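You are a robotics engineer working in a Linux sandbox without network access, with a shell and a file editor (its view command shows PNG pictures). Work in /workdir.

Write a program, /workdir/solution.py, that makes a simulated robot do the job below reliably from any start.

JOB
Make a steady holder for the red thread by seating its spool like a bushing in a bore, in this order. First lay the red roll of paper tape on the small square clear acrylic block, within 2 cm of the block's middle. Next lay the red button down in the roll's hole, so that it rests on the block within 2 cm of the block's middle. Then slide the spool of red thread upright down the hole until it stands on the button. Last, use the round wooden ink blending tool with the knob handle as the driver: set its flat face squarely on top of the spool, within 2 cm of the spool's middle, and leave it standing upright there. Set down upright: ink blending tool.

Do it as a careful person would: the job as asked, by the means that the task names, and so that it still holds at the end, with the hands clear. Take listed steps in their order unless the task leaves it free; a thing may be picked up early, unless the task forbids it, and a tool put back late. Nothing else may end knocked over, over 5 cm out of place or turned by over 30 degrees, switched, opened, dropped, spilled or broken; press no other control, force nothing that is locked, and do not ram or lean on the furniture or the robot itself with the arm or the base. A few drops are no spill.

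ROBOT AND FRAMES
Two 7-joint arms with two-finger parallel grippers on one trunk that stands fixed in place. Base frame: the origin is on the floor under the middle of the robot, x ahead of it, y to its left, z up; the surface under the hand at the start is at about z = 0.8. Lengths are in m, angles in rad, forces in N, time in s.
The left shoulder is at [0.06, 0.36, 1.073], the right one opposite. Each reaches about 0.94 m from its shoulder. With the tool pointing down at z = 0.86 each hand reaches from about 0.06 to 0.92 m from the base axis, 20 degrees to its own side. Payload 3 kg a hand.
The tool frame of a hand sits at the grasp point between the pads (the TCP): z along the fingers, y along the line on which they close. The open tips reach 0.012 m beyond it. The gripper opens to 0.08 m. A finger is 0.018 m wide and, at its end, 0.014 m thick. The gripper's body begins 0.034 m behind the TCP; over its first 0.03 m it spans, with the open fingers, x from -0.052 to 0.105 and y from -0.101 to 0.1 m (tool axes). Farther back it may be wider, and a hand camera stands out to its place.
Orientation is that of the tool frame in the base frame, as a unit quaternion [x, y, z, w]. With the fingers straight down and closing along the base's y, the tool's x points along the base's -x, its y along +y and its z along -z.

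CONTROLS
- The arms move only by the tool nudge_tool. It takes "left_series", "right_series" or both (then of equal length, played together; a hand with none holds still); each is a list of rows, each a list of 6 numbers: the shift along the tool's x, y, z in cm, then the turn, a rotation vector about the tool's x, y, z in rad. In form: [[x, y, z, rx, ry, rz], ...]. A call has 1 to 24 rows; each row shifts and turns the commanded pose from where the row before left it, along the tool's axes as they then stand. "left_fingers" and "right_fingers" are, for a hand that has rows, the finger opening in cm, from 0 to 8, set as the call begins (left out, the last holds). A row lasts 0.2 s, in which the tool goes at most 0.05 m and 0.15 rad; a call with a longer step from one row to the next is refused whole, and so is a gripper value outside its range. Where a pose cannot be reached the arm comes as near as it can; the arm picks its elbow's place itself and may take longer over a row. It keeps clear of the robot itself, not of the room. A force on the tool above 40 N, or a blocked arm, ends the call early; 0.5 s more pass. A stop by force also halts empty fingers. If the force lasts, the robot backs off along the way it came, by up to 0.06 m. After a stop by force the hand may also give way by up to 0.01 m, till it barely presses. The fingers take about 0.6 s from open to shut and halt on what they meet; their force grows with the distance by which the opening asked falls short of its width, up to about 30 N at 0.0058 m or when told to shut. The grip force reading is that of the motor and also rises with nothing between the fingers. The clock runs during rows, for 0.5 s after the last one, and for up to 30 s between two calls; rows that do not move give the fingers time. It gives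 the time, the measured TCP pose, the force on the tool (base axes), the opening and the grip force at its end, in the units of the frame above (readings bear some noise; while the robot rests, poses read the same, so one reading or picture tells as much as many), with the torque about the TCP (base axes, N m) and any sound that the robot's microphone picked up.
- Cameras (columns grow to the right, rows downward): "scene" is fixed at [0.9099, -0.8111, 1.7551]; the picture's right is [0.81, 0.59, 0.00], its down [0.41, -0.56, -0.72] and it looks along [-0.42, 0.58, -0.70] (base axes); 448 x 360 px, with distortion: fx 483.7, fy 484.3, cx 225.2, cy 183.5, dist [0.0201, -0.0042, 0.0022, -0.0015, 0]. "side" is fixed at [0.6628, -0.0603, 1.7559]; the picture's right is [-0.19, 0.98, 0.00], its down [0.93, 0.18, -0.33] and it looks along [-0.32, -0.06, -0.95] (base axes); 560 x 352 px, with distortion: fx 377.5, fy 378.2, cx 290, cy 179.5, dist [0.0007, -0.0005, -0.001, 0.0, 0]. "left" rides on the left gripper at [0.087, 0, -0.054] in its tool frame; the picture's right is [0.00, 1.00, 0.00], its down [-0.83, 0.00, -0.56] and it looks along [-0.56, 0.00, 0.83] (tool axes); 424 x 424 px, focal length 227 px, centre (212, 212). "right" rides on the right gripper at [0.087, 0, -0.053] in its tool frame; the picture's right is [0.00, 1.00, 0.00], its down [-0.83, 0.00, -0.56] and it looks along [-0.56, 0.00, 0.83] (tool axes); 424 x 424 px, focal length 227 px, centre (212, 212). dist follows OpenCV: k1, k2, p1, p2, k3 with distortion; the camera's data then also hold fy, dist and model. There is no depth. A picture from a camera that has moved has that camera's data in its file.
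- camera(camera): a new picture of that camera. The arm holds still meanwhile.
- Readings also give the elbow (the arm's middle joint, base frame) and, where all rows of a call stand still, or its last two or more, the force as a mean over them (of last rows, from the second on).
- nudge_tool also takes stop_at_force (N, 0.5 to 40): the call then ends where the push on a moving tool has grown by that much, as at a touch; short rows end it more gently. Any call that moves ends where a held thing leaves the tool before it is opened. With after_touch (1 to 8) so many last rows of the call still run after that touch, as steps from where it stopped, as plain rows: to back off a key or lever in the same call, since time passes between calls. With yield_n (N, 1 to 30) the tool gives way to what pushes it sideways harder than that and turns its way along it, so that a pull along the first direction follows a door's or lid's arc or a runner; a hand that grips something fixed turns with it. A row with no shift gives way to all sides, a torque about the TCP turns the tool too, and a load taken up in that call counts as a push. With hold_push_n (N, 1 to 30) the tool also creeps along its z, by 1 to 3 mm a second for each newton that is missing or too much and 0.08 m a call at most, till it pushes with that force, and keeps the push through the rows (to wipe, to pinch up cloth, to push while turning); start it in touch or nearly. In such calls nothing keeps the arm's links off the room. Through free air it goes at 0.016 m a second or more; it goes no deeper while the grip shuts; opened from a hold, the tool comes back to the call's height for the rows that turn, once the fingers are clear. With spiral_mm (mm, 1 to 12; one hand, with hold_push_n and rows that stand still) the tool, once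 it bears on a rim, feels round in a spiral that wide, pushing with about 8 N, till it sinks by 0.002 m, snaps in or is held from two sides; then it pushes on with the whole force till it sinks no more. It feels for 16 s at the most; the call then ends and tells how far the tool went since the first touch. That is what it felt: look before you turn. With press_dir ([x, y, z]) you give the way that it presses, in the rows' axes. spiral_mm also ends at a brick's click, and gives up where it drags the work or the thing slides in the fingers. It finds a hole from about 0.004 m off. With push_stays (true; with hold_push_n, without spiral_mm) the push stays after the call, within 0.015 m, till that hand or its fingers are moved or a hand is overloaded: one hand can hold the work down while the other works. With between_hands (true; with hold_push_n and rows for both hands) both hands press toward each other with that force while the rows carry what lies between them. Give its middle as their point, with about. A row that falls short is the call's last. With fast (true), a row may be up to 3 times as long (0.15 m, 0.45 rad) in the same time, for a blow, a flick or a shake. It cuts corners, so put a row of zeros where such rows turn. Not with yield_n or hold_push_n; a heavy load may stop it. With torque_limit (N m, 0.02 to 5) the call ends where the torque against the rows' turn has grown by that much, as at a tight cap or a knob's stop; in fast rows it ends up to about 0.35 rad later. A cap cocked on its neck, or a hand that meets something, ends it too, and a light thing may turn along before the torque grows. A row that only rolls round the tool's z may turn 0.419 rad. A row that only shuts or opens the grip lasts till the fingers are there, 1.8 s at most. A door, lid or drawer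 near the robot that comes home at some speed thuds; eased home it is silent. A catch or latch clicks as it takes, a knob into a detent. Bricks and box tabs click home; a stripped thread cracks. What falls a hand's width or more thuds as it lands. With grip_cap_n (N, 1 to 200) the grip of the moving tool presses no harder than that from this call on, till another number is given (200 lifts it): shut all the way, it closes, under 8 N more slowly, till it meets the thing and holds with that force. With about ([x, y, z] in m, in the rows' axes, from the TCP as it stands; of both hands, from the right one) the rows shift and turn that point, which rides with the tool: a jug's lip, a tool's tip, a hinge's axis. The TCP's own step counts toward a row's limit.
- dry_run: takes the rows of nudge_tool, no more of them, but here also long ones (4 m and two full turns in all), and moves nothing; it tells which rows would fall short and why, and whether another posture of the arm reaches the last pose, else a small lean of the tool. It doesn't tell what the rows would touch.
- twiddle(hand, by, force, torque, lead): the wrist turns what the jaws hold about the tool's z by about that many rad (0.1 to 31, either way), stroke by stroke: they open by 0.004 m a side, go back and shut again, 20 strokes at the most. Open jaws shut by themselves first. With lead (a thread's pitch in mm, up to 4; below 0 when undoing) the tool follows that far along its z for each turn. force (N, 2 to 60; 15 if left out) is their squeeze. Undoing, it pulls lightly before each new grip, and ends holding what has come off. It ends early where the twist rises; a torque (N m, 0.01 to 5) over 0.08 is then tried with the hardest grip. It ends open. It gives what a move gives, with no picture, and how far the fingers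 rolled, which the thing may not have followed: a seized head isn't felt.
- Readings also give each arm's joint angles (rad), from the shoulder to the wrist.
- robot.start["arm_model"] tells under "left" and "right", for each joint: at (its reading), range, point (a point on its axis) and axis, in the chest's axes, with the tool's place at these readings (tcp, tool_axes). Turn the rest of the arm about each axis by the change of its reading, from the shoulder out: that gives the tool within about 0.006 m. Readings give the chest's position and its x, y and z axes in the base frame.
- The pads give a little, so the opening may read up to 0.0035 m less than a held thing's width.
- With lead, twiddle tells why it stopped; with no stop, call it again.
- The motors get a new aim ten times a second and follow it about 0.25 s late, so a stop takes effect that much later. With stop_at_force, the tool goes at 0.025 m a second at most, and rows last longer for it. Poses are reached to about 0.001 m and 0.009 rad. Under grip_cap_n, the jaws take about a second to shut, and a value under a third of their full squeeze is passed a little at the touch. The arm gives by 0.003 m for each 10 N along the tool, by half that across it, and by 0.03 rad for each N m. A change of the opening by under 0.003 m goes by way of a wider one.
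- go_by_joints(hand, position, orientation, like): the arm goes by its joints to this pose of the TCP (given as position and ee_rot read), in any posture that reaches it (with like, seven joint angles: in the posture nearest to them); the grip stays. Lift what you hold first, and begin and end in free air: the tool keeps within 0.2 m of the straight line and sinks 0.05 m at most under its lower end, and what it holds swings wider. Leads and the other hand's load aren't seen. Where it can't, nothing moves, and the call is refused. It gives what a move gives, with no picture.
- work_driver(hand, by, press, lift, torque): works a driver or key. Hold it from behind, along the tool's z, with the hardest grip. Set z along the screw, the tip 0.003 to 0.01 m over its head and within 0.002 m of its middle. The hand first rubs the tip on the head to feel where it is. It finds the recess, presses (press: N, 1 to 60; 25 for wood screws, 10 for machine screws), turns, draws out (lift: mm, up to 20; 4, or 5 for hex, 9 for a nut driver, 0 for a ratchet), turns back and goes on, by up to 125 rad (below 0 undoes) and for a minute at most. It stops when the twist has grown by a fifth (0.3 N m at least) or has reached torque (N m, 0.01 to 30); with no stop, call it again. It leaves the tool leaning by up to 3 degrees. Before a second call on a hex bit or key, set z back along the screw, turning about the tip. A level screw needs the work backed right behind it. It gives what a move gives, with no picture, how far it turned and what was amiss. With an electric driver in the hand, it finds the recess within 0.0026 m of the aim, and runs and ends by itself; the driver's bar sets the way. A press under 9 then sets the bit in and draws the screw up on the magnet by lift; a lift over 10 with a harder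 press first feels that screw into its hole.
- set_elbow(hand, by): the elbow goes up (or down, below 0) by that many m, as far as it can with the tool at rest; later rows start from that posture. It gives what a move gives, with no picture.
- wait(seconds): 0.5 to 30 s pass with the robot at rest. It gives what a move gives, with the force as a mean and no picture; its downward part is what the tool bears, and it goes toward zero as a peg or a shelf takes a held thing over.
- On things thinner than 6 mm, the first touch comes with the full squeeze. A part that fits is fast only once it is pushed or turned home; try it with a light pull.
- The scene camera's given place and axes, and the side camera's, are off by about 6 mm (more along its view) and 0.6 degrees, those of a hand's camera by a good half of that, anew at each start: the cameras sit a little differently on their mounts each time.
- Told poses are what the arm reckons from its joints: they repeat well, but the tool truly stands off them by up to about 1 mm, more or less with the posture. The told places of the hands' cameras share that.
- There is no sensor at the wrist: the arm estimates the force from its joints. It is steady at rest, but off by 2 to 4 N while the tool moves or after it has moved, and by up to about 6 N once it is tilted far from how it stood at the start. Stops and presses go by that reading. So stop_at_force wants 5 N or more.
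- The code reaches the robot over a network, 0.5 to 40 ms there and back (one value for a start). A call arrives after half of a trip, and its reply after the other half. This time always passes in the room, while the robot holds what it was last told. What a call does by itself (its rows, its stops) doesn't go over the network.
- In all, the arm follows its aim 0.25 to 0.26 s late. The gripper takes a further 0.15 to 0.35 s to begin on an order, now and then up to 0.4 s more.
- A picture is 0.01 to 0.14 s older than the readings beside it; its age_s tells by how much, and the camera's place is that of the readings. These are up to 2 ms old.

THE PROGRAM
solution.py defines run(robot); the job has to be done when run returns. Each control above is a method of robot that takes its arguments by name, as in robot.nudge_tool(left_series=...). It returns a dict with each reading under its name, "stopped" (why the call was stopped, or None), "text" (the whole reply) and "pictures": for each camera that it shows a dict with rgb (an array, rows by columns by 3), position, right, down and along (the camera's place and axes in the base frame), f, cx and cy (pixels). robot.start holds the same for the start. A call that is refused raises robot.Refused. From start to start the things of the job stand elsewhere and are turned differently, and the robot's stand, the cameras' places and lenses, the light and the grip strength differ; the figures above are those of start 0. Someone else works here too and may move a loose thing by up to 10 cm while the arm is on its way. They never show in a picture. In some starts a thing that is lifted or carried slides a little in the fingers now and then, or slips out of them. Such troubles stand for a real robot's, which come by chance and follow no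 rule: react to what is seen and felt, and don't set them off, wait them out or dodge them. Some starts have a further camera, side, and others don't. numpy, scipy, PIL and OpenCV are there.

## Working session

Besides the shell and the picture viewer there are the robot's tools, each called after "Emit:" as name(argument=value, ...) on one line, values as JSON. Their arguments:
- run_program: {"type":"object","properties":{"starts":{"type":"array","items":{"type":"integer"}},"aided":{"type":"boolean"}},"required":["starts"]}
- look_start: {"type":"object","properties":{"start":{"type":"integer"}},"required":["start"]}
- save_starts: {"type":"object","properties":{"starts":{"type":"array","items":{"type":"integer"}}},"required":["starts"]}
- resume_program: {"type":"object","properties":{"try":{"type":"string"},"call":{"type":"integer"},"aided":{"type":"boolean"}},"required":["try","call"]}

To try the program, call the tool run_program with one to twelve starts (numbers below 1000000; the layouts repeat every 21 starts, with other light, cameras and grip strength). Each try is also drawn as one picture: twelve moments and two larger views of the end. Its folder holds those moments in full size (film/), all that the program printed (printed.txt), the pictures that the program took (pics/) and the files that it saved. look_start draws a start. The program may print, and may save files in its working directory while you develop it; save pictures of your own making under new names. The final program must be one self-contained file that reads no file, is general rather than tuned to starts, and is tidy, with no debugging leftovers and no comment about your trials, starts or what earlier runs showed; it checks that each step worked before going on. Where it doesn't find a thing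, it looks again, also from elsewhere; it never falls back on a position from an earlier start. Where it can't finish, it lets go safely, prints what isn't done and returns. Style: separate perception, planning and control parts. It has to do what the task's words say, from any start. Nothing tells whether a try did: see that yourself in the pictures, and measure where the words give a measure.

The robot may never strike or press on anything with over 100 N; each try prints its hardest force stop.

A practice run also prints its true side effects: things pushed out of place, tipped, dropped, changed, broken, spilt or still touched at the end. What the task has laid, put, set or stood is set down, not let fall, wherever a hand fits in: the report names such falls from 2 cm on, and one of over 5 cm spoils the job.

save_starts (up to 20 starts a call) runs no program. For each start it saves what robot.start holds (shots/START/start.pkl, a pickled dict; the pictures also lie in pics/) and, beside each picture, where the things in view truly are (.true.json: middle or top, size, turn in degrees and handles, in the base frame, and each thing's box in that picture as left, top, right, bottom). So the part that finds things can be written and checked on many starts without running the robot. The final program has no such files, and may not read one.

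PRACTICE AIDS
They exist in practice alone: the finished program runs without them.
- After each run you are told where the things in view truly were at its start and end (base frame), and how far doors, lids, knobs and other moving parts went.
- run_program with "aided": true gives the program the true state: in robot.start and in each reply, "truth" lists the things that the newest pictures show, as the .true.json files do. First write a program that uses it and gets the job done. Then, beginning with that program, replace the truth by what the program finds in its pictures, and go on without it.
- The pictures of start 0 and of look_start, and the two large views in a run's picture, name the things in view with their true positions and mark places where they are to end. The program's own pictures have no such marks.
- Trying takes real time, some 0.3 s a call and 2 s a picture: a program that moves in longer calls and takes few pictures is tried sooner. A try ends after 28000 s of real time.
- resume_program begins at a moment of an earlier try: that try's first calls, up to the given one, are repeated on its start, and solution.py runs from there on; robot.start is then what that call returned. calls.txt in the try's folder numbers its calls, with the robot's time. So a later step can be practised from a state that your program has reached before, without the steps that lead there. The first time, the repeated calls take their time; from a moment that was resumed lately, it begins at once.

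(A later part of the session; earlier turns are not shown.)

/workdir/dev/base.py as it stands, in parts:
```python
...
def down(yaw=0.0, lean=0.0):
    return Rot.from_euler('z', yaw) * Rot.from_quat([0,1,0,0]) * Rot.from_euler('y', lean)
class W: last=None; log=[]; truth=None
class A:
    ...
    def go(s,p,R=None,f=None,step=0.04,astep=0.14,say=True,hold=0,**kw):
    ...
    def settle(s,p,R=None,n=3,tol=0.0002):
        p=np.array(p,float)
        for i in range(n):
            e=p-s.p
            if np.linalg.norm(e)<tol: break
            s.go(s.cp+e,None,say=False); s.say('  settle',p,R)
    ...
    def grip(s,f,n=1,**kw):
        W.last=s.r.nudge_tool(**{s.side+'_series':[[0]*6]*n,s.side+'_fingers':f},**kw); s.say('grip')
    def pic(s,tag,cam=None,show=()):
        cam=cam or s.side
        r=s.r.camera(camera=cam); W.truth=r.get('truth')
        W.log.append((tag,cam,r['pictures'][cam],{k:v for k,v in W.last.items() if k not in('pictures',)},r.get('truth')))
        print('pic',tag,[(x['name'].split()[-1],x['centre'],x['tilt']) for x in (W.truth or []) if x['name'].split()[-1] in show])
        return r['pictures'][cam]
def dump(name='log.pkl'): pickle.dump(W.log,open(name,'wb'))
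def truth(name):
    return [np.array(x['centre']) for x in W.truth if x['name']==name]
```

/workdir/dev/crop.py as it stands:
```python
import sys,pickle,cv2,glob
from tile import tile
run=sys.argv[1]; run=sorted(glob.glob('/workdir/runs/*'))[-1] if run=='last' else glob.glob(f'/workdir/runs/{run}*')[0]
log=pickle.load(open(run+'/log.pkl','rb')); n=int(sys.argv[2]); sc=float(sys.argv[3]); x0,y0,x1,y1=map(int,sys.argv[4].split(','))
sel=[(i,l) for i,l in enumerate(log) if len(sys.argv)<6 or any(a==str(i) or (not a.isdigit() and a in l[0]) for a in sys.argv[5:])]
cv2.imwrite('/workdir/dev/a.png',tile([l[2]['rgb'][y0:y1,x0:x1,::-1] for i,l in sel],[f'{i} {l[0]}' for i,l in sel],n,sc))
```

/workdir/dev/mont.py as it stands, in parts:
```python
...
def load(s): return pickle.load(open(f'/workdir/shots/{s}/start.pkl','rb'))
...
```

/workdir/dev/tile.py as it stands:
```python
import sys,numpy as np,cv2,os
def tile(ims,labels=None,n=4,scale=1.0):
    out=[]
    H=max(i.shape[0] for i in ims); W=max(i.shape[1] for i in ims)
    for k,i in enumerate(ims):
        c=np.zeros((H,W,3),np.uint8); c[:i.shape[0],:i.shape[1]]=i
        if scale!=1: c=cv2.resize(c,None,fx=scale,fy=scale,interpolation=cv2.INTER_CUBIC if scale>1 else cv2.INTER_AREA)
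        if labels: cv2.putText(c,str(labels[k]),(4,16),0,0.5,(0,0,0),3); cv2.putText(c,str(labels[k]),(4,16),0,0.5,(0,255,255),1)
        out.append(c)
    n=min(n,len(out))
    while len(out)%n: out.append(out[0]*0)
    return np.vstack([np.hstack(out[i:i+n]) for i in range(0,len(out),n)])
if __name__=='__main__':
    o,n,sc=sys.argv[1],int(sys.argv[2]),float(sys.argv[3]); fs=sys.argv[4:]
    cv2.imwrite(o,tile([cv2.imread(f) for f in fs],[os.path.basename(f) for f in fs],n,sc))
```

```bash
cd /workdir; d=$(ls -d runs/* | tail -1); cat $d/printed.txt | grep -v '^pic\|^grip' | cut -c1-200;  python3 dev/crop.py last 4 2.5 140,150,290,300
```

```text
## 0 [('roll', [0.659, -0.059, 0.821], -166.0, 0), ('spool', [0.659, -0.059, 0.849], 4.0, 1)]
(0.3, 0.2, 4.0, [1.0, 1.4, 2.5])
(0.2, 0.0, 3.6, [1.6, 1.4, 6.6])
(0.0, 0.2, 3.5, [1.5, -0.2, 9.5])
(0.1, 0.3, 3.3, [0.4, -0.6, 15.9])
(-0.1, 0.5, 3.2, [1.2, -1.3, 22.3])
(0.0, 0.8, 3.1, [-0.9, -2.3, 29.5])
   after [('roll', [0.659, -0.059, 0.822], -166.0, 0), ('spool', [0.659, -0.059, 0.85], 5.0, 0)]
   turned [0.0001 0.0008] [('roll', [0.659, -0.059, 0.822], -166.0, 0), ('spool', [0.659, -0.059, 0.85], 7.0, 0)]
## 1 [('roll', [0.66, -0.058, 0.821], -166.0, 1), ('spool', [0.66, -0.058, 0.849], 7.0, 1)]
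(-0.3, 0.6, 4.0, [0.2, 2.8, 1.3])
(-0.1, 0.6, 3.9, [-0.6, 2.3, 4.9])
(-0.3, 0.8, 3.7, [-0.1, 1.3, 9.9])
(-0.7, 0.8, 3.3, [-0.8, 1.1, 16.1])
(-0.5, 1.1, 3.2, [-2.9, 0.1, 23.1])
(-0.7, 1.3, 3.1, [-2.6, -1.2, 28.2])
   after [('roll', [0.66, -0.058, 0.822], -166.0, 0), ('spool', [0.66, -0.058, 0.85], 7.0, 0)]
   turned [-0.0005  0.001 ] [('roll', [0.66, -0.057, 0.822], -166.0, 0), ('spool', [0.66, -0.057, 0.85], 10.0, 0)]
## 2 [('roll', [0.66, -0.057, 0.821], -166.0, 1), ('spool', [0.66, -0.057, 0.849], 10.0, 1)]
(-0.5, 0.2, 4.1, [0.4, 0.6, 2.8])
(-0.5, 0.2, 4.0, [-0.2, 0.5, 5.6])
(-0.7, 0.2, 3.8, [-0.1, 1.2, 10.4])
(-0.8, 0.5, 3.5, [0.5, -0.4, 17.0])
(-0.7, 0.7, 3.5, [-1.0, -1.0, 22.5])
(-0.8, 1.0, 3.4, [-0.8, -2.2, 28.9])
   after [('roll', [0.66, -0.056, 0.822], -166.0, 0), ('spool', [0.66, -0.056, 0.85], 10.0, 0)]
   turned [-0.0006 -0.0006] [('roll', [0.661, -0.057, 0.822], -166.0, 0), ('spool', [0.66, -0.057, 0.85], 13.0, 1)]
## 3 [('roll', [0.661, -0.056, 0.821], -166.0, 1), ('spool', [0.66, -0.056, 0.849], 13.0, 1)]
(0.0, 0.0, 4.3, [0.8, 2.0, 2.0])
(-0.1, 0.4, 4.1, [0.2, 2.1, 4.7])
(-0.8, 0.6, 3.8, [1.6, 1.1, 9.7])
(-0.9, 0.8, 3.6, [0.7, 1.1, 17.1])
(-0.8, 1.0, 3.5, [-0.9, 0.3, 22.7])
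(-1.0, 1.2, 3.4, [-0.6, -0.8, 29.1])
   after [('roll', [0.661, -0.056, 0.822], -166.0, 0), ('spool', [0.661, -0.056, 0.85], 13.0, 0)]
   turned [-0.0001 -0.0001] [('roll', [0.661, -0.056, 0.822], -166.0, 0), ('spool', [0.661, -0.057, 0.85], 16.0, 0)]
## 4 [('roll', [0.661, -0.056, 0.821], -166.0, 1), ('spool', [0.661, -0.056, 0.849], 16.0, 1)]
(-1.0, 0.7, 4.0, [0.5, 1.6, 2.0])
(-0.9, 0.7, 3.9, [-0.1, 1.1, 5.2])
(-1.1, 0.7, 3.6, [-0.8, 1.2, 9.8])
(-0.9, 0.8, 3.4, [-1.5, -0.1, 15.3])
(-0.9, 1.0, 3.3, [-1.7, -0.7, 21.6])
(-1.0, 1.1, 3.2, [-1.6, -0.8, 27.4])
   after [('roll', [0.661, -0.056, 0.822], -166.0, 0), ('spool', [0.661, -0.056, 0.85], 16.0, 0)]
   turned [ 0.0004 -0.0001] [('roll', [0.661, -0.056, 0.822], -166.0, 0), ('spool', [0.662, -0.056, 0.85], 19.0, 0)]
## 5 [('roll', [0.661, -0.054, 0.821], -167.0, 0), ('spool', [0.661, -0.054, 0.849], 19.0, 1)]
(-0.0, -0.5, 4.5, [0.5, 2.3, 1.5])
(-0.2, 0.1, 4.3, [0.9, 1.1, 5.2])
(-0.7, 0.1, 4.1, [1.9, 0.4, 9.6])
(-0.8, 0.4, 3.5, [1.0, 0.2, 14.5])
(-0.6, 0.8, 3.3, [-0.9, -1.2, 22.2])
(-0.9, 1.0, 3.3, [-0.9, -2.7, 28.6])
   after [('roll', [0.661, -0.053, 0.822], -166.0, 0), ('spool', [0.661, -0.053, 0.85], 19.0, 1)]
   turned [-0.0002 -0.0006] [('roll', [0.662, -0.055, 0.822], -167.0, 0), ('spool', [0.662, -0.055, 0.85], 22.0, 1)]
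## 6 [('roll', [0.662, -0.054, 0.821], -167.0, 1), ('spool', [0.661, -0.054, 0.849], 22.0, 1)]
(-0.3, -0.3, 4.1, [-0.1, 2.5, 1.8])
(-0.2, 0.0, 3.9, [-0.3, 0.9, 5.6])
(-0.8, 0.1, 3.7, [0.6, 0.9, 8.6])
(-0.8, 0.4, 3.4, [0.6, 0.3, 15.0])
(-0.7, 0.5, 3.5, [-1.3, -0.8, 22.4])
(-0.9, 0.7, 3.4, [-1.9, -1.6, 29.1])
   after [('roll', [0.662, -0.054, 0.822], -167.0, 0), ('spool', [0.662, -0.054, 0.85], 22.0, 0)]
   turned [0.0003 0.    ] [('roll', [0.662, -0.054, 0.822], -167.0, 0), ('spool', [0.663, -0.054, 0.851], 25.0, 0)]
```

```bash
cd /workdir; cat > dev/e19.py <<'E'
def yaws(): return [(x['name'].split()[-1],x['centre'],x['yaw'],x['tilt']) for x in W.last['truth'] if x['name'].split()[-1] in ('roll','spool')]
def run(robot):
    R=A(robot,'right'); L=A(robot,'left'); D=lambda d:down(np.radians(d))
    L.go([0.45,0.5,1.1],down(),say=False)
    at=lambda c,z:np.array([c[0],c[1],z])
    sp=truth('thread spool')[0]; R.go(at(sp,0.93),D(136-180+90),f=4.5,say=False); R.go(R.cp,D(136),say=False); R.pic('s'); sp=truth('thread spool')[0]
    R.go(at(sp,0.93),say=False); R.go(at(sp,0.848),step=0.02,say=False); R.grip(0); R.go(at(sp,0.9),say=False)
    y=np.array([np.cos(np.radians(104)),np.sin(np.radians(104)),0]); roll=np.array([0.353,-0.225,0.807])
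    R.go(at(roll+0.06*y,0.9),D(104),say=False); R.pic('r'); roll=truth('red paper tape roll')[0]
    q=roll+y*0.0365
    R.go(at(q,0.9),say=False); R.go(at(q,0.8485),step=0.01,say=False); R.settle(at(q,0.848),n=1); R.grip(4.5,n=2); R.go(at(q,0.9),say=False); R.pic('set'); print(yaws())
    def squeeze(c,hd,op,tag):
        R.go(at(c,0.9),D(hd),f=op,say=False); R.go(at(c,0.818),step=0.02,say=False); R.go(R.cp+at(c,0.815)-R.p,say=False); R.go(R.cp+at(c,0.8133)-R.p,say=False); out=[]
        for cap in (4,6,8,10,12,15,18,21,24,27,200):
            W.last=robot.nudge_tool(right_series=[[0]*6]*4,right_fingers=0,grip_cap_n=cap); out.append((round(W.last['right_width']*1000,1),W.last['right_finger_force']))
        print('##',tag,R.p,yaws(),out); R.pic(tag); R.grip(op,n=2); R.go(at(c,0.9),say=False)
    squeeze(roll+y*0.014,14,8,'pair flat')
    sp=np.array([x['centre'] for x in W.last['truth'] if x['name']=='thread spool'][0]); roll=np.array([x['centre'] for x in W.last['truth'] if x['name']=='red paper tape roll'][0])
    R.go(at(sp,0.9),D(104),f=4.5,say=False); R.go(at(sp,0.848),step=0.02,say=False); R.grip(0); R.go(at(sp+y*0.002,0.849),D(113),say=False); R.go(at(sp+y*0.002,0.848),say=False); R.grip(4.5,n=2); R.go(at(sp,0.9),say=False)
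    squeeze(roll+y*0.014,14,8,'pair vertex')
    sp=np.array([x['centre'] for x in W.last['truth'] if x['name']=='thread spool'][0]); roll=np.array([x['centre'] for x in W.last['truth'] if x['name']=='red paper tape roll'][0])
    R.go(at(sp,0.9),D(104),f=4.5,say=False); R.go(at(sp,0.848),step=0.02,say=False); R.grip(0); R.go(at(sp+y*0.002,0.852),say=False); R.go(at(sp+y*0.05,0.852),say=False); R.go(at(sp+y*0.05,0.848),say=False); R.grip(4.5,n=2); R.go(at(sp+y*0.05,0.9),say=False)
    squeeze(roll,14,5.5,'roll')
    squeeze(sp+y*0.05,14,4.5,'spool vertex')
    squeeze(sp+y*0.05,23,4.5,'spool flat')
    dump()
E
cat dev/base.py dev/ins.py dev/e19.py > solution.py
```

```text
(no output)
```

Emit:
run_program(starts=[0], aided=true)

```text
start 0: the program ran to its end; ended at 167 s after 121 calls; force stops 0; side effects: none; picture: runs/021_start0/film.png
truly, at the start (base frame, m): red paper tape roll middle [0.353, -0.225, 0.807], turned -166.0 degrees; small acrylic block middle [0.662, -0.058, 0.809], turned -75.0 degrees; button middle [0.532, -0.38, 0.802], turned 92.0 degrees; thread spool middle [0.443, 0.155, 0.821], turned 37.0 degrees; ink blending tool middle [0.366, 0.137, 0.832], turned 111.0 degrees; large acrylic block middle [0.605, 0.225, 0.806], turned -82.0 degrees; cream note card middle [0.705, 0.225, 0.8], turned -87.0 degrees; white background card middle [0.62, 0.35, 0.8], turned -94.0 degrees; blue ink pad lid middle [0.805, 0.225, 0.812], turned -95.0 degrees; blue ink pad middle [0.805, 0.225, 0.807], turned -95.0 degrees; button middle [0.505, -0.25, 0.802], turned -90.0 degrees; noel stamp middle [0.785, 0.32, 0.813], turned -100.0 degrees; teal sparkle pen middle [0.577, -0.415, 0.806], turned 92.0 degrees; fine-tip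 glue bottle middle [0.505, -0.45, 0.812], turned -90.0 degrees; glue nozzle middle [0.545, -0.45, 0.812], turned -90.0 degrees; silver sparkle pen middle [0.614, -0.418, 0.806], turned 95.0 degrees
truly, at the end (base frame, m): red paper tape roll middle [0.352, -0.225, 0.807], turned -166.0 degrees; small acrylic block middle [0.662, -0.058, 0.809], turned -75.0 degrees; button middle [0.532, -0.38, 0.802], turned 92.0 degrees; thread spool middle [0.333, -0.143, 0.821], turned 18.0 degrees; ink blending tool middle [0.366, 0.137, 0.832], turned 111.0 degrees; button middle [0.505, -0.25, 0.802], turned -90.0 degrees; art brush middle [0.565, 0.57, 0.805], turned -88.0 degrees; fine-tip glue bottle middle [0.505, -0.45, 0.812], turned -90.0 degrees; teal sparkle pen middle [0.577, -0.415, 0.806], turned 92.0 degrees; medium silver snowflake middle [0.677, -0.048, 0.804], turned -88.0 degrees; white background card middle [0.62, 0.35, 0.8], turned -94.0 degrees; glue nozzle middle [0.545, -0.45, 0.812], turned -90.0 degrees; powdered gift tag middle [0.65, 0.65, 0.8], turned -96.0 degrees; silver sparkle pen middle [0.614, -0.418, 0.806], turned 95.0 degrees; white card panel middle [0.718, -0.055, 0.804], turned -129.0 degrees; grid paper pad middle [0.724, -0.061, 0.802], turned -90.0 degrees

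grip t 20.3 p [ 0.3443 -0.1894  0.8481] err None None F [0.3, 1.1, 0.6] w 0.0447 0.0 stop 
pic set []
[('roll', [0.353, -0.225, 0.807], -166.0, 0), ('spool', [0.344, -0.189, 0.821], 5.0, 0)]
## pair flat [ 0.3497 -0.2114  0.8133] [('roll', [0.353, -0.225, 0.808], -166.0, 1), ('spool', [0.345, -0.193, 0.822], 5.0, 1)] [(67.5, 4.0), (67.3, 6.0), (67.3, 5.7), (67.0, 8.5), (67.0, 11.5), (67.0, 14.5), (66.8, 17.4), (66.8, 17.9), (66.8, 24.2), (66.5, 30.2), (66.5, 29.9)]
pic pair flat []
grip t 47.9 p [ 0.3489 -0.2121  0.8136] err None None F [0.2, 2.1, 0.4] w 0.08 0.0 stop 
grip t 55.3 p [ 0.3444 -0.1918  0.8473] err None None F [1.1, 0.1, 3.1] w 0.0267 29.7 stop 
grip t 58.2 p [ 0.3437 -0.1896  0.8478] err None None F [0.4, 1.5, 0.5] w 0.0447 0.0 stop 
## pair vertex [ 0.3488 -0.2119  0.8131] [('roll', [0.352, -0.225, 0.808], -166.0, 1), ('spool', [0.345, -0.192, 0.822], 17.0, 1)] [(67.5, 3.5), (67.5, 3.2), (67.3, 8.1), (67.3, 8.4), (67.0, 11.0), (67.0, 14.8), (67.0, 17.7), (67.0, 17.7), (66.8, 23.4), (66.5, 30.4), (66.5, 29.6)]
pic pair vertex []
grip t 86.3 p [ 0.3488 -0.2119  0.8131] err None None F [0.8, 1.0, 0.5] w 0.08 0.1 stop 
grip t 92.5 p [ 0.3457 -0.1916  0.8482] err None None F [-0.9, 1.3, 2.9] w 0.0265 29.8 stop 
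grip t 96.1 p [ 0.3328 -0.143   0.8483] err None None F [1.2, 1.6, 2.2] w 0.0445 0.1 stop 
## roll [ 0.3528 -0.2244  0.8134] [('roll', [0.352, -0.225, 0.808], -166.0, 0), ('spool', [0.333, -0.143, 0.821], 18.0, 0)] [(40.0, 3.3), (40.0, 5.8), (40.0, 5.8), (39.8, 8.6), (39.8, 11.1), (39.8, 15.1), (39.8, 18.0), (39.8, 17.8), (39.5, 24.4), (39.5, 30.0), (39.5, 29.5)]
pic roll []
grip t 120.1 p [ 0.3528 -0.2244  0.8134] err None None F [0.7, 1.2, 0.0] w 0.0545 0.1 stop 
## spool vertex [ 0.333  -0.1436  0.8131] [('roll', [0.352, -0.225, 0.807], -166.0, 0), ('spool', [0.333, -0.143, 0.822], 18.0, 0)] [(27.2, 4.8), (27.2, 5.7), (27.2, 5.2), (27.0, 8.3), (27.0, 11.2), (27.0, 15.2), (26.7, 18.1), (26.7, 17.2), (26.7, 23.9), (26.5, 29.5), (26.5, 29.5)]
pic spool vertex []
grip t 142.9 p [ 0.333  -0.1436  0.8131] err None None F [0.8, 2.4, 1.2] w 0.0445 0.0 stop 
## spool flat [ 0.3323 -0.1434  0.813 ] [('roll', [0.352, -0.225, 0.807], -166.0, 0), ('spool', [0.333, -0.143, 0.822], 18.0, 0)] [(27.2, 5.3), (27.2, 5.4), (27.2, 5.0), (27.0, 8.3), (27.0, 11.4), (27.0, 15.0), (26.7, 17.4), (26.7, 17.7), (26.7, 23.6), (26.5, 29.5), (26.5, 29.5)]
pic spool flat []
grip t 165.5 p [ 0.3323 -0.1434  0.813 ] err None None F [-0.2, 1.5, 0.9] w 0.0445 0.1 stop
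```

```bash
cd /workdir; d=$(ls -d runs/* | tail -1); cat $d/printed.txt | grep -v '^pic\|^grip' | cut -c1-420;  python3 dev/crop.py last 4 1.5 90,150,340,424
```

```text
  settle t 19.0 p [ 0.3443 -0.1894  0.8481] err [0.1 0.2 0.1] None F [0.5, 0.9, 0.5] w 0.0267 29.8 stop 
[('roll', [0.353, -0.225, 0.807], -166.0, 0), ('spool', [0.344, -0.189, 0.821], 5.0, 0)]
## pair flat [ 0.3497 -0.2114  0.8133] [('roll', [0.353, -0.225, 0.808], -166.0, 1), ('spool', [0.345, -0.193, 0.822], 5.0, 1)] [(67.5, 4.0), (67.3, 6.0), (67.3, 5.7), (67.0, 8.5), (67.0, 11.5), (67.0, 14.5), (66.8, 17.4), (66.8, 17.9), (66.8, 24.2), (66.5, 30.2), (66.5, 29.9)]
## pair vertex [ 0.3488 -0.2119  0.8131] [('roll', [0.352, -0.225, 0.808], -166.0, 1), ('spool', [0.345, -0.192, 0.822], 17.0, 1)] [(67.5, 3.5), (67.5, 3.2), (67.3, 8.1), (67.3, 8.4), (67.0, 11.0), (67.0, 14.8), (67.0, 17.7), (67.0, 17.7), (66.8, 23.4), (66.5, 30.4), (66.5, 29.6)]
## roll [ 0.3528 -0.2244  0.8134] [('roll', [0.352, -0.225, 0.808], -166.0, 0), ('spool', [0.333, -0.143, 0.821], 18.0, 0)] [(40.0, 3.3), (40.0, 5.8), (40.0, 5.8), (39.8, 8.6), (39.8, 11.1), (39.8, 15.1), (39.8, 18.0), (39.8, 17.8), (39.5, 24.4), (39.5, 30.0), (39.5, 29.5)]
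## spool vertex [ 0.333  -0.1436  0.8131] [('roll', [0.352, -0.225, 0.807], -166.0, 0), ('spool', [0.333, -0.143, 0.822], 18.0, 0)] [(27.2, 4.8), (27.2, 5.7), (27.2, 5.2), (27.0, 8.3), (27.0, 11.2), (27.0, 15.2), (26.7, 18.1), (26.7, 17.2), (26.7, 23.9), (26.5, 29.5), (26.5, 29.5)]
## spool flat [ 0.3323 -0.1434  0.813 ] [('roll', [0.352, -0.225, 0.807], -166.0, 0), ('spool', [0.333, -0.143, 0.822], 18.0, 0)] [(27.2, 5.3), (27.2, 5.4), (27.2, 5.0), (27.0, 8.3), (27.0, 11.4), (27.0, 15.0), (26.7, 17.4), (26.7, 17.7), (26.7, 23.6), (26.5, 29.5), (26.5, 29.5)]
```

```bash
cd /workdir; cat > dev/e20.py <<'E'
def yaws(): return [(x['name'].split()[-1],x['centre'],x['yaw'],x['tilt']) for x in W.last['truth'] if x['name'].split()[-1] in ('roll',)]
def run(robot):
    R=A(robot,'right'); D=lambda d,l=0:down(np.radians(d),l)
    at=lambda c,z:np.array([c[0],c[1],z])
    roll=np.array([0.353,-0.225,0.807])
    R.go(at(roll,0.9),D(14),f=2,say=False); R.pic('r')
    for hd,sg,dep in ((14,1,0.002),(14,-1,0.002),(14+36,1,0.002),(14,1,0.0035),(32,1,0.001)):
        roll=truth('red paper tape roll')[0]
        Rh=D(hd,0.62); y=Rh.apply([0,1,0]); low=Rh.apply([-0.0088,0,0.0126]); mid=low.copy()
        xh=Rh.apply([1,0,0]); xh[2]=0; xh/=np.linalg.norm(xh)
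        q=at(roll,0.815-dep)+y*sg*0.0167-low+xh*dep*0.35
        R.go(q+[0,0,0.02],Rh,f=1.6,say=False); R.go(q+[0,0,0.005],step=0.01,say=False); R.go(R.cp+q+[0,0,0.003]-R.p,say=False); R.go(R.cp+q-R.p,say=False); out=[]
        for cap in (4,6,8,10,12,15,18,21,24,200):
            W.last=robot.nudge_tool(right_series=[[0]*6]*4,right_fingers=0,grip_cap_n=cap); out.append((round(W.last['right_width']*1000,1),W.last['right_finger_force']))
        print('##',hd,sg,dep,((R.p-q)*1000).round(1),yaws(),out); R.pic('w'); R.grip(1.6,n=2); R.go(q+[0,0,0.02],say=False); R.pic('u')
    R.grip(0,n=4); R.grip(0,grip_cap_n=4,n=3)
    dump()
E
cat dev/base.py dev/ins.py dev/e20.py > solution.py
```

```text
(no output)
```

Emit:
run_program(starts=[0], aided=true)

```text
start 0: the program ran to its end; ended at 105 s after 94 calls; force stops 0; side effects: none; picture: runs/022_start0/film.png
truly, at the start (base frame, m): red paper tape roll middle [0.353, -0.225, 0.807], turned -166.0 degrees; small acrylic block middle [0.662, -0.058, 0.809], turned -75.0 degrees; button middle [0.532, -0.38, 0.802], turned 92.0 degrees; thread spool middle [0.443, 0.155, 0.821], turned 37.0 degrees; ink blending tool middle [0.366, 0.137, 0.832], turned 111.0 degrees; large acrylic block middle [0.605, 0.225, 0.806], turned -82.0 degrees; cream note card middle [0.705, 0.225, 0.8], turned -87.0 degrees; white background card middle [0.62, 0.35, 0.8], turned -94.0 degrees; blue ink pad lid middle [0.805, 0.225, 0.812], turned -95.0 degrees; blue ink pad middle [0.805, 0.225, 0.807], turned -95.0 degrees; button middle [0.505, -0.25, 0.802], turned -90.0 degrees; noel stamp middle [0.785, 0.32, 0.813], turned -100.0 degrees; teal sparkle pen middle [0.577, -0.415, 0.806], turned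 92.0 degrees; fine-tip glue bottle middle [0.505, -0.45, 0.812], turned -90.0 degrees; glue nozzle middle [0.545, -0.45, 0.812], turned -90.0 degrees; silver sparkle pen middle [0.614, -0.418, 0.806], turned 95.0 degrees
truly, at the end (base frame, m): red paper tape roll middle [0.352, -0.227, 0.807], turned -172.0 degrees; small acrylic block middle [0.662, -0.058, 0.809], turned -75.0 degrees; button middle [0.532, -0.38, 0.802], turned 92.0 degrees; thread spool middle [0.443, 0.155, 0.821], turned 37.0 degrees; ink blending tool middle [0.366, 0.137, 0.832], turned 111.0 degrees; button middle [0.505, -0.25, 0.802], turned -90.0 degrees; large acrylic block middle [0.605, 0.225, 0.806], turned -82.0 degrees; cream note card middle [0.705, 0.225, 0.8], turned -87.0 degrees; fine-tip glue bottle middle [0.505, -0.45, 0.812], turned -90.0 degrees; white background card middle [0.62, 0.35, 0.8], turned -94.0 degrees; blue ink pad lid middle [0.805, 0.225, 0.812], turned -95.0 degrees; blue ink pad middle [0.805, 0.225, 0.807], turned -95.0 degrees; teal sparkle pen middle [0.577, -0.415, 0.806], turned 92.0 degrees; noel stamp middle [0.785, 0.32, 0.813], turned -100.0 degrees; glue nozzle middle [0.545, -0.45, 0.812], turned -90.0 degrees; silver sparkle pen middle [0.614, -0.418, 0.806], turned 95.0 degrees
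pic r []
## 14 1 0.002 [1.  0.3 0. ] [('roll', [0.353, -0.225, 0.808], -166.0, 0)] [(6.3, 5.3), (6.3, 5.3), (6.3, 4.8), (6.0, 10.1), (6.0, 10.1), (5.7, 14.6), (5.5, 17.2), (5.5, 17.6), (5.5, 30.5), (5.5, 30.3)]
pic w []
grip t 22.3 p [ 0.3494 -0.2086  0.8284] err None None F [1.1, 2.5, 1.3] w 0.0165 0.0 stop 
pic u []
## 14 -1 0.002 [-0.8  0.3  0.3] [('roll', [0.353, -0.225, 0.808], -166.0, 0)] [(6.3, 4.6), (6.3, 4.5), (6.0, 8.2), (6.0, 8.3), (5.7, 11.4), (5.7, 14.7), (5.5, 18.0), (5.5, 17.5), (5.5, 30.1), (5.5, 29.5)]
pic w []
grip t 41.6 p [ 0.3557 -0.241   0.8287] err None None F [1.6, 1.8, 0.8] w 0.0165 0.1 stop 
pic u []
## 50 1 0.002 [-0.2 -0.1  0.5] [('roll', [0.353, -0.225, 0.808], -166.0, 0)] [(6.3, 5.2), (6.3, 5.3), (6.0, 8.1), (6.0, 8.6), (5.7, 11.8), (5.7, 14.6), (5.5, 17.8), (5.5, 17.4), (5.5, 29.4), (5.5, 29.8)]
pic w []
grip t 62.6 p [ 0.3397 -0.2148  0.8289] err None None F [0.8, 2.5, -0.6] w 0.0165 0.2 stop 
pic u []
## 14 1 0.0035 [0.2 0.1 0.4] [('roll', [0.352, -0.225, 0.808], -168.0, 0)] [(6.5, 2.5), (6.0, 6.5), (6.0, 6.2), (6.0, 9.0), (6.0, 11.6), (5.7, 15.0), (5.7, 18.0), (5.7, 17.7), (5.5, 29.7), (5.5, 30.3)]
pic w []
grip t 82.4 p [ 0.3481 -0.209   0.8273] err None None F [2.3, 3.2, 1.1] w 0.0165 0.0 stop 
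pic u []
## 32 1 0.001 [-0.4 -0.2  0.9] [('roll', [0.352, -0.227, 0.808], -172.0, 0)] [(0.0, 3.2), (0.0, 3.2), (0.0, 3.0), (0.0, 2.8), (0.0, 2.8), (0.0, 2.8), (0.0, 2.8), (0.0, 3.0), (0.0, 2.6), (0.0, 3.1)]
pic w []
grip t 101.9 p [ 0.3424 -0.212   0.829 ] err None None F [0.9, 2.7, 0.9] w 0.016 0.1 stop 
pic u []
grip t 104.4 p [ 0.3434 -0.2113  0.8489] err None None F [1.8, 2.4, 0.0] w 0.0 23.5 stop 
grip t 105.5 p [ 0.3435 -0.2113  0.8489] err None None F [1.8, 2.4, 0.2] w 0.0 24.0 stop
```

```bash
cd /workdir; d=$(ls -d runs/* | tail -1); cat $d/printed.txt | grep '^##' | cut -c1-420;  python3 dev/crop.py last 3 3 130,200,300,340 w
```

```text
## 14 1 0.002 [1.  0.3 0. ] [('roll', [0.353, -0.225, 0.808], -166.0, 0)] [(6.3, 5.3), (6.3, 5.3), (6.3, 4.8), (6.0, 10.1), (6.0, 10.1), (5.7, 14.6), (5.5, 17.2), (5.5, 17.6), (5.5, 30.5), (5.5, 30.3)]
## 14 -1 0.002 [-0.8  0.3  0.3] [('roll', [0.353, -0.225, 0.808], -166.0, 0)] [(6.3, 4.6), (6.3, 4.5), (6.0, 8.2), (6.0, 8.3), (5.7, 11.4), (5.7, 14.7), (5.5, 18.0), (5.5, 17.5), (5.5, 30.1), (5.5, 29.5)]
## 50 1 0.002 [-0.2 -0.1  0.5] [('roll', [0.353, -0.225, 0.808], -166.0, 0)] [(6.3, 5.2), (6.3, 5.3), (6.0, 8.1), (6.0, 8.6), (5.7, 11.8), (5.7, 14.6), (5.5, 17.8), (5.5, 17.4), (5.5, 29.4), (5.5, 29.8)]
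## 14 1 0.0035 [0.2 0.1 0.4] [('roll', [0.352, -0.225, 0.808], -168.0, 0)] [(6.5, 2.5), (6.0, 6.5), (6.0, 6.2), (6.0, 9.0), (6.0, 11.6), (5.7, 15.0), (5.7, 18.0), (5.7, 17.7), (5.5, 29.7), (5.5, 30.3)]
## 32 1 0.001 [-0.4 -0.2  0.9] [('roll', [0.352, -0.227, 0.808], -172.0, 0)] [(0.0, 3.2), (0.0, 3.2), (0.0, 3.0), (0.0, 2.8), (0.0, 2.8), (0.0, 2.8), (0.0, 2.8), (0.0, 3.0), (0.0, 2.6), (0.0, 3.1)]
```

View /workdir/dev/a.png

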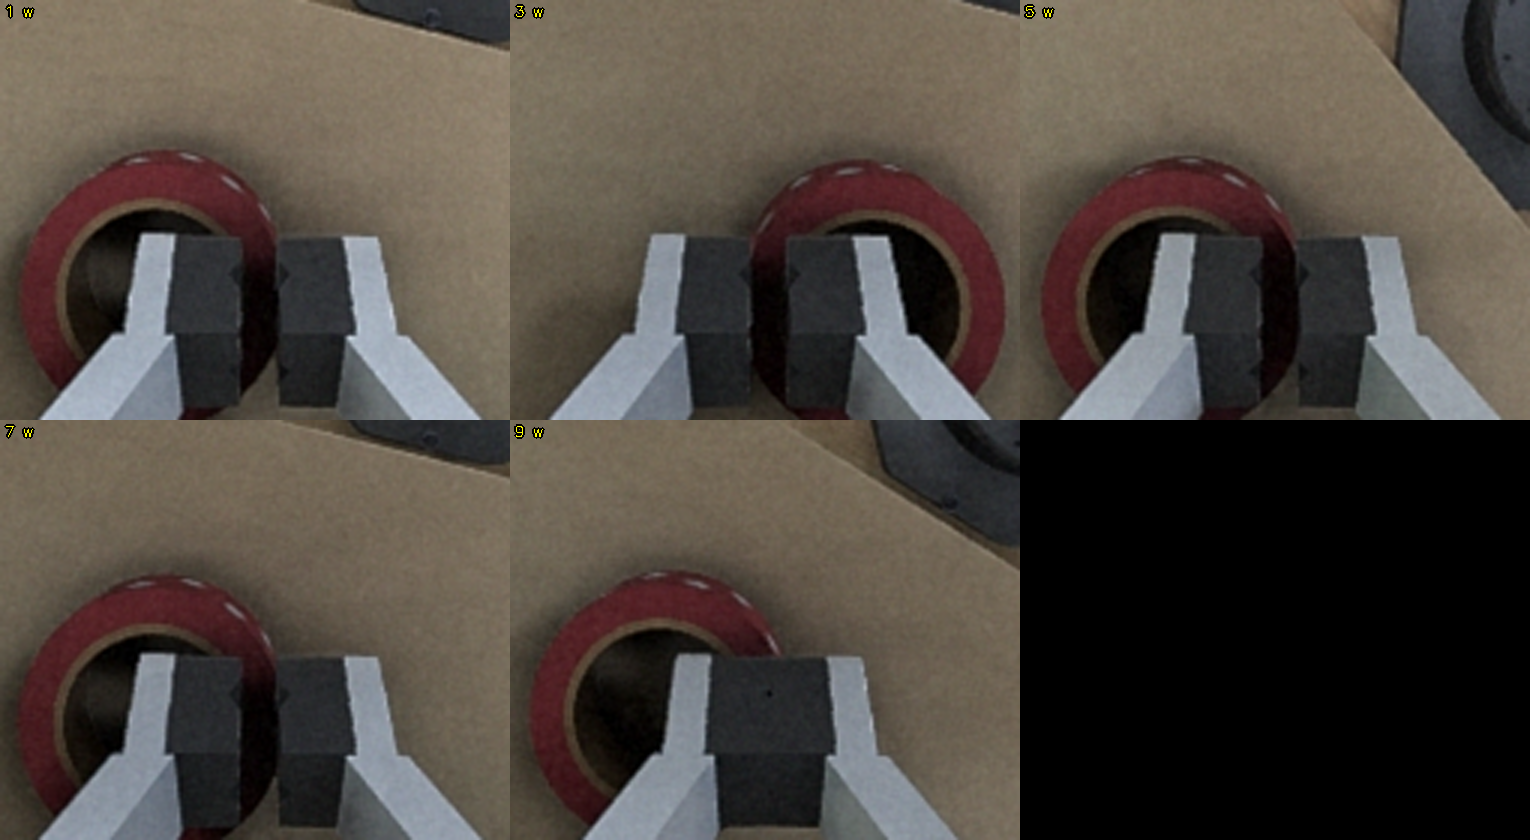

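```bash
cd /workdir; python3 - <<'E'
import json,glob,collections
S=collections.defaultdict(collections.Counter); keys=collections.Counter()
for f in glob.glob('shots/*/pics/*.true.json'):
    d=json.load(open(f)); keys.update(d.keys())
    for t in d['things']:
        keys.update('t.'+k for k in t)
        if any(w in t['name'] for w in('spool','roll','button','blending','acrylic','tape')): S[t['name']][tuple(t['size'])]+=1
print(dict(S)); print(keys)
E
ls start0 start0/pics
```

```text
start0:
pics

start0/pics:
000_left.json
000_left.png
000_right.json
000_right.png
000_scene.json
000_scene.png
000_side.json
000_side.pngTraceback (most recent call last):
  File "<stdin>", line 7, in <module>
KeyError: 'size'
```

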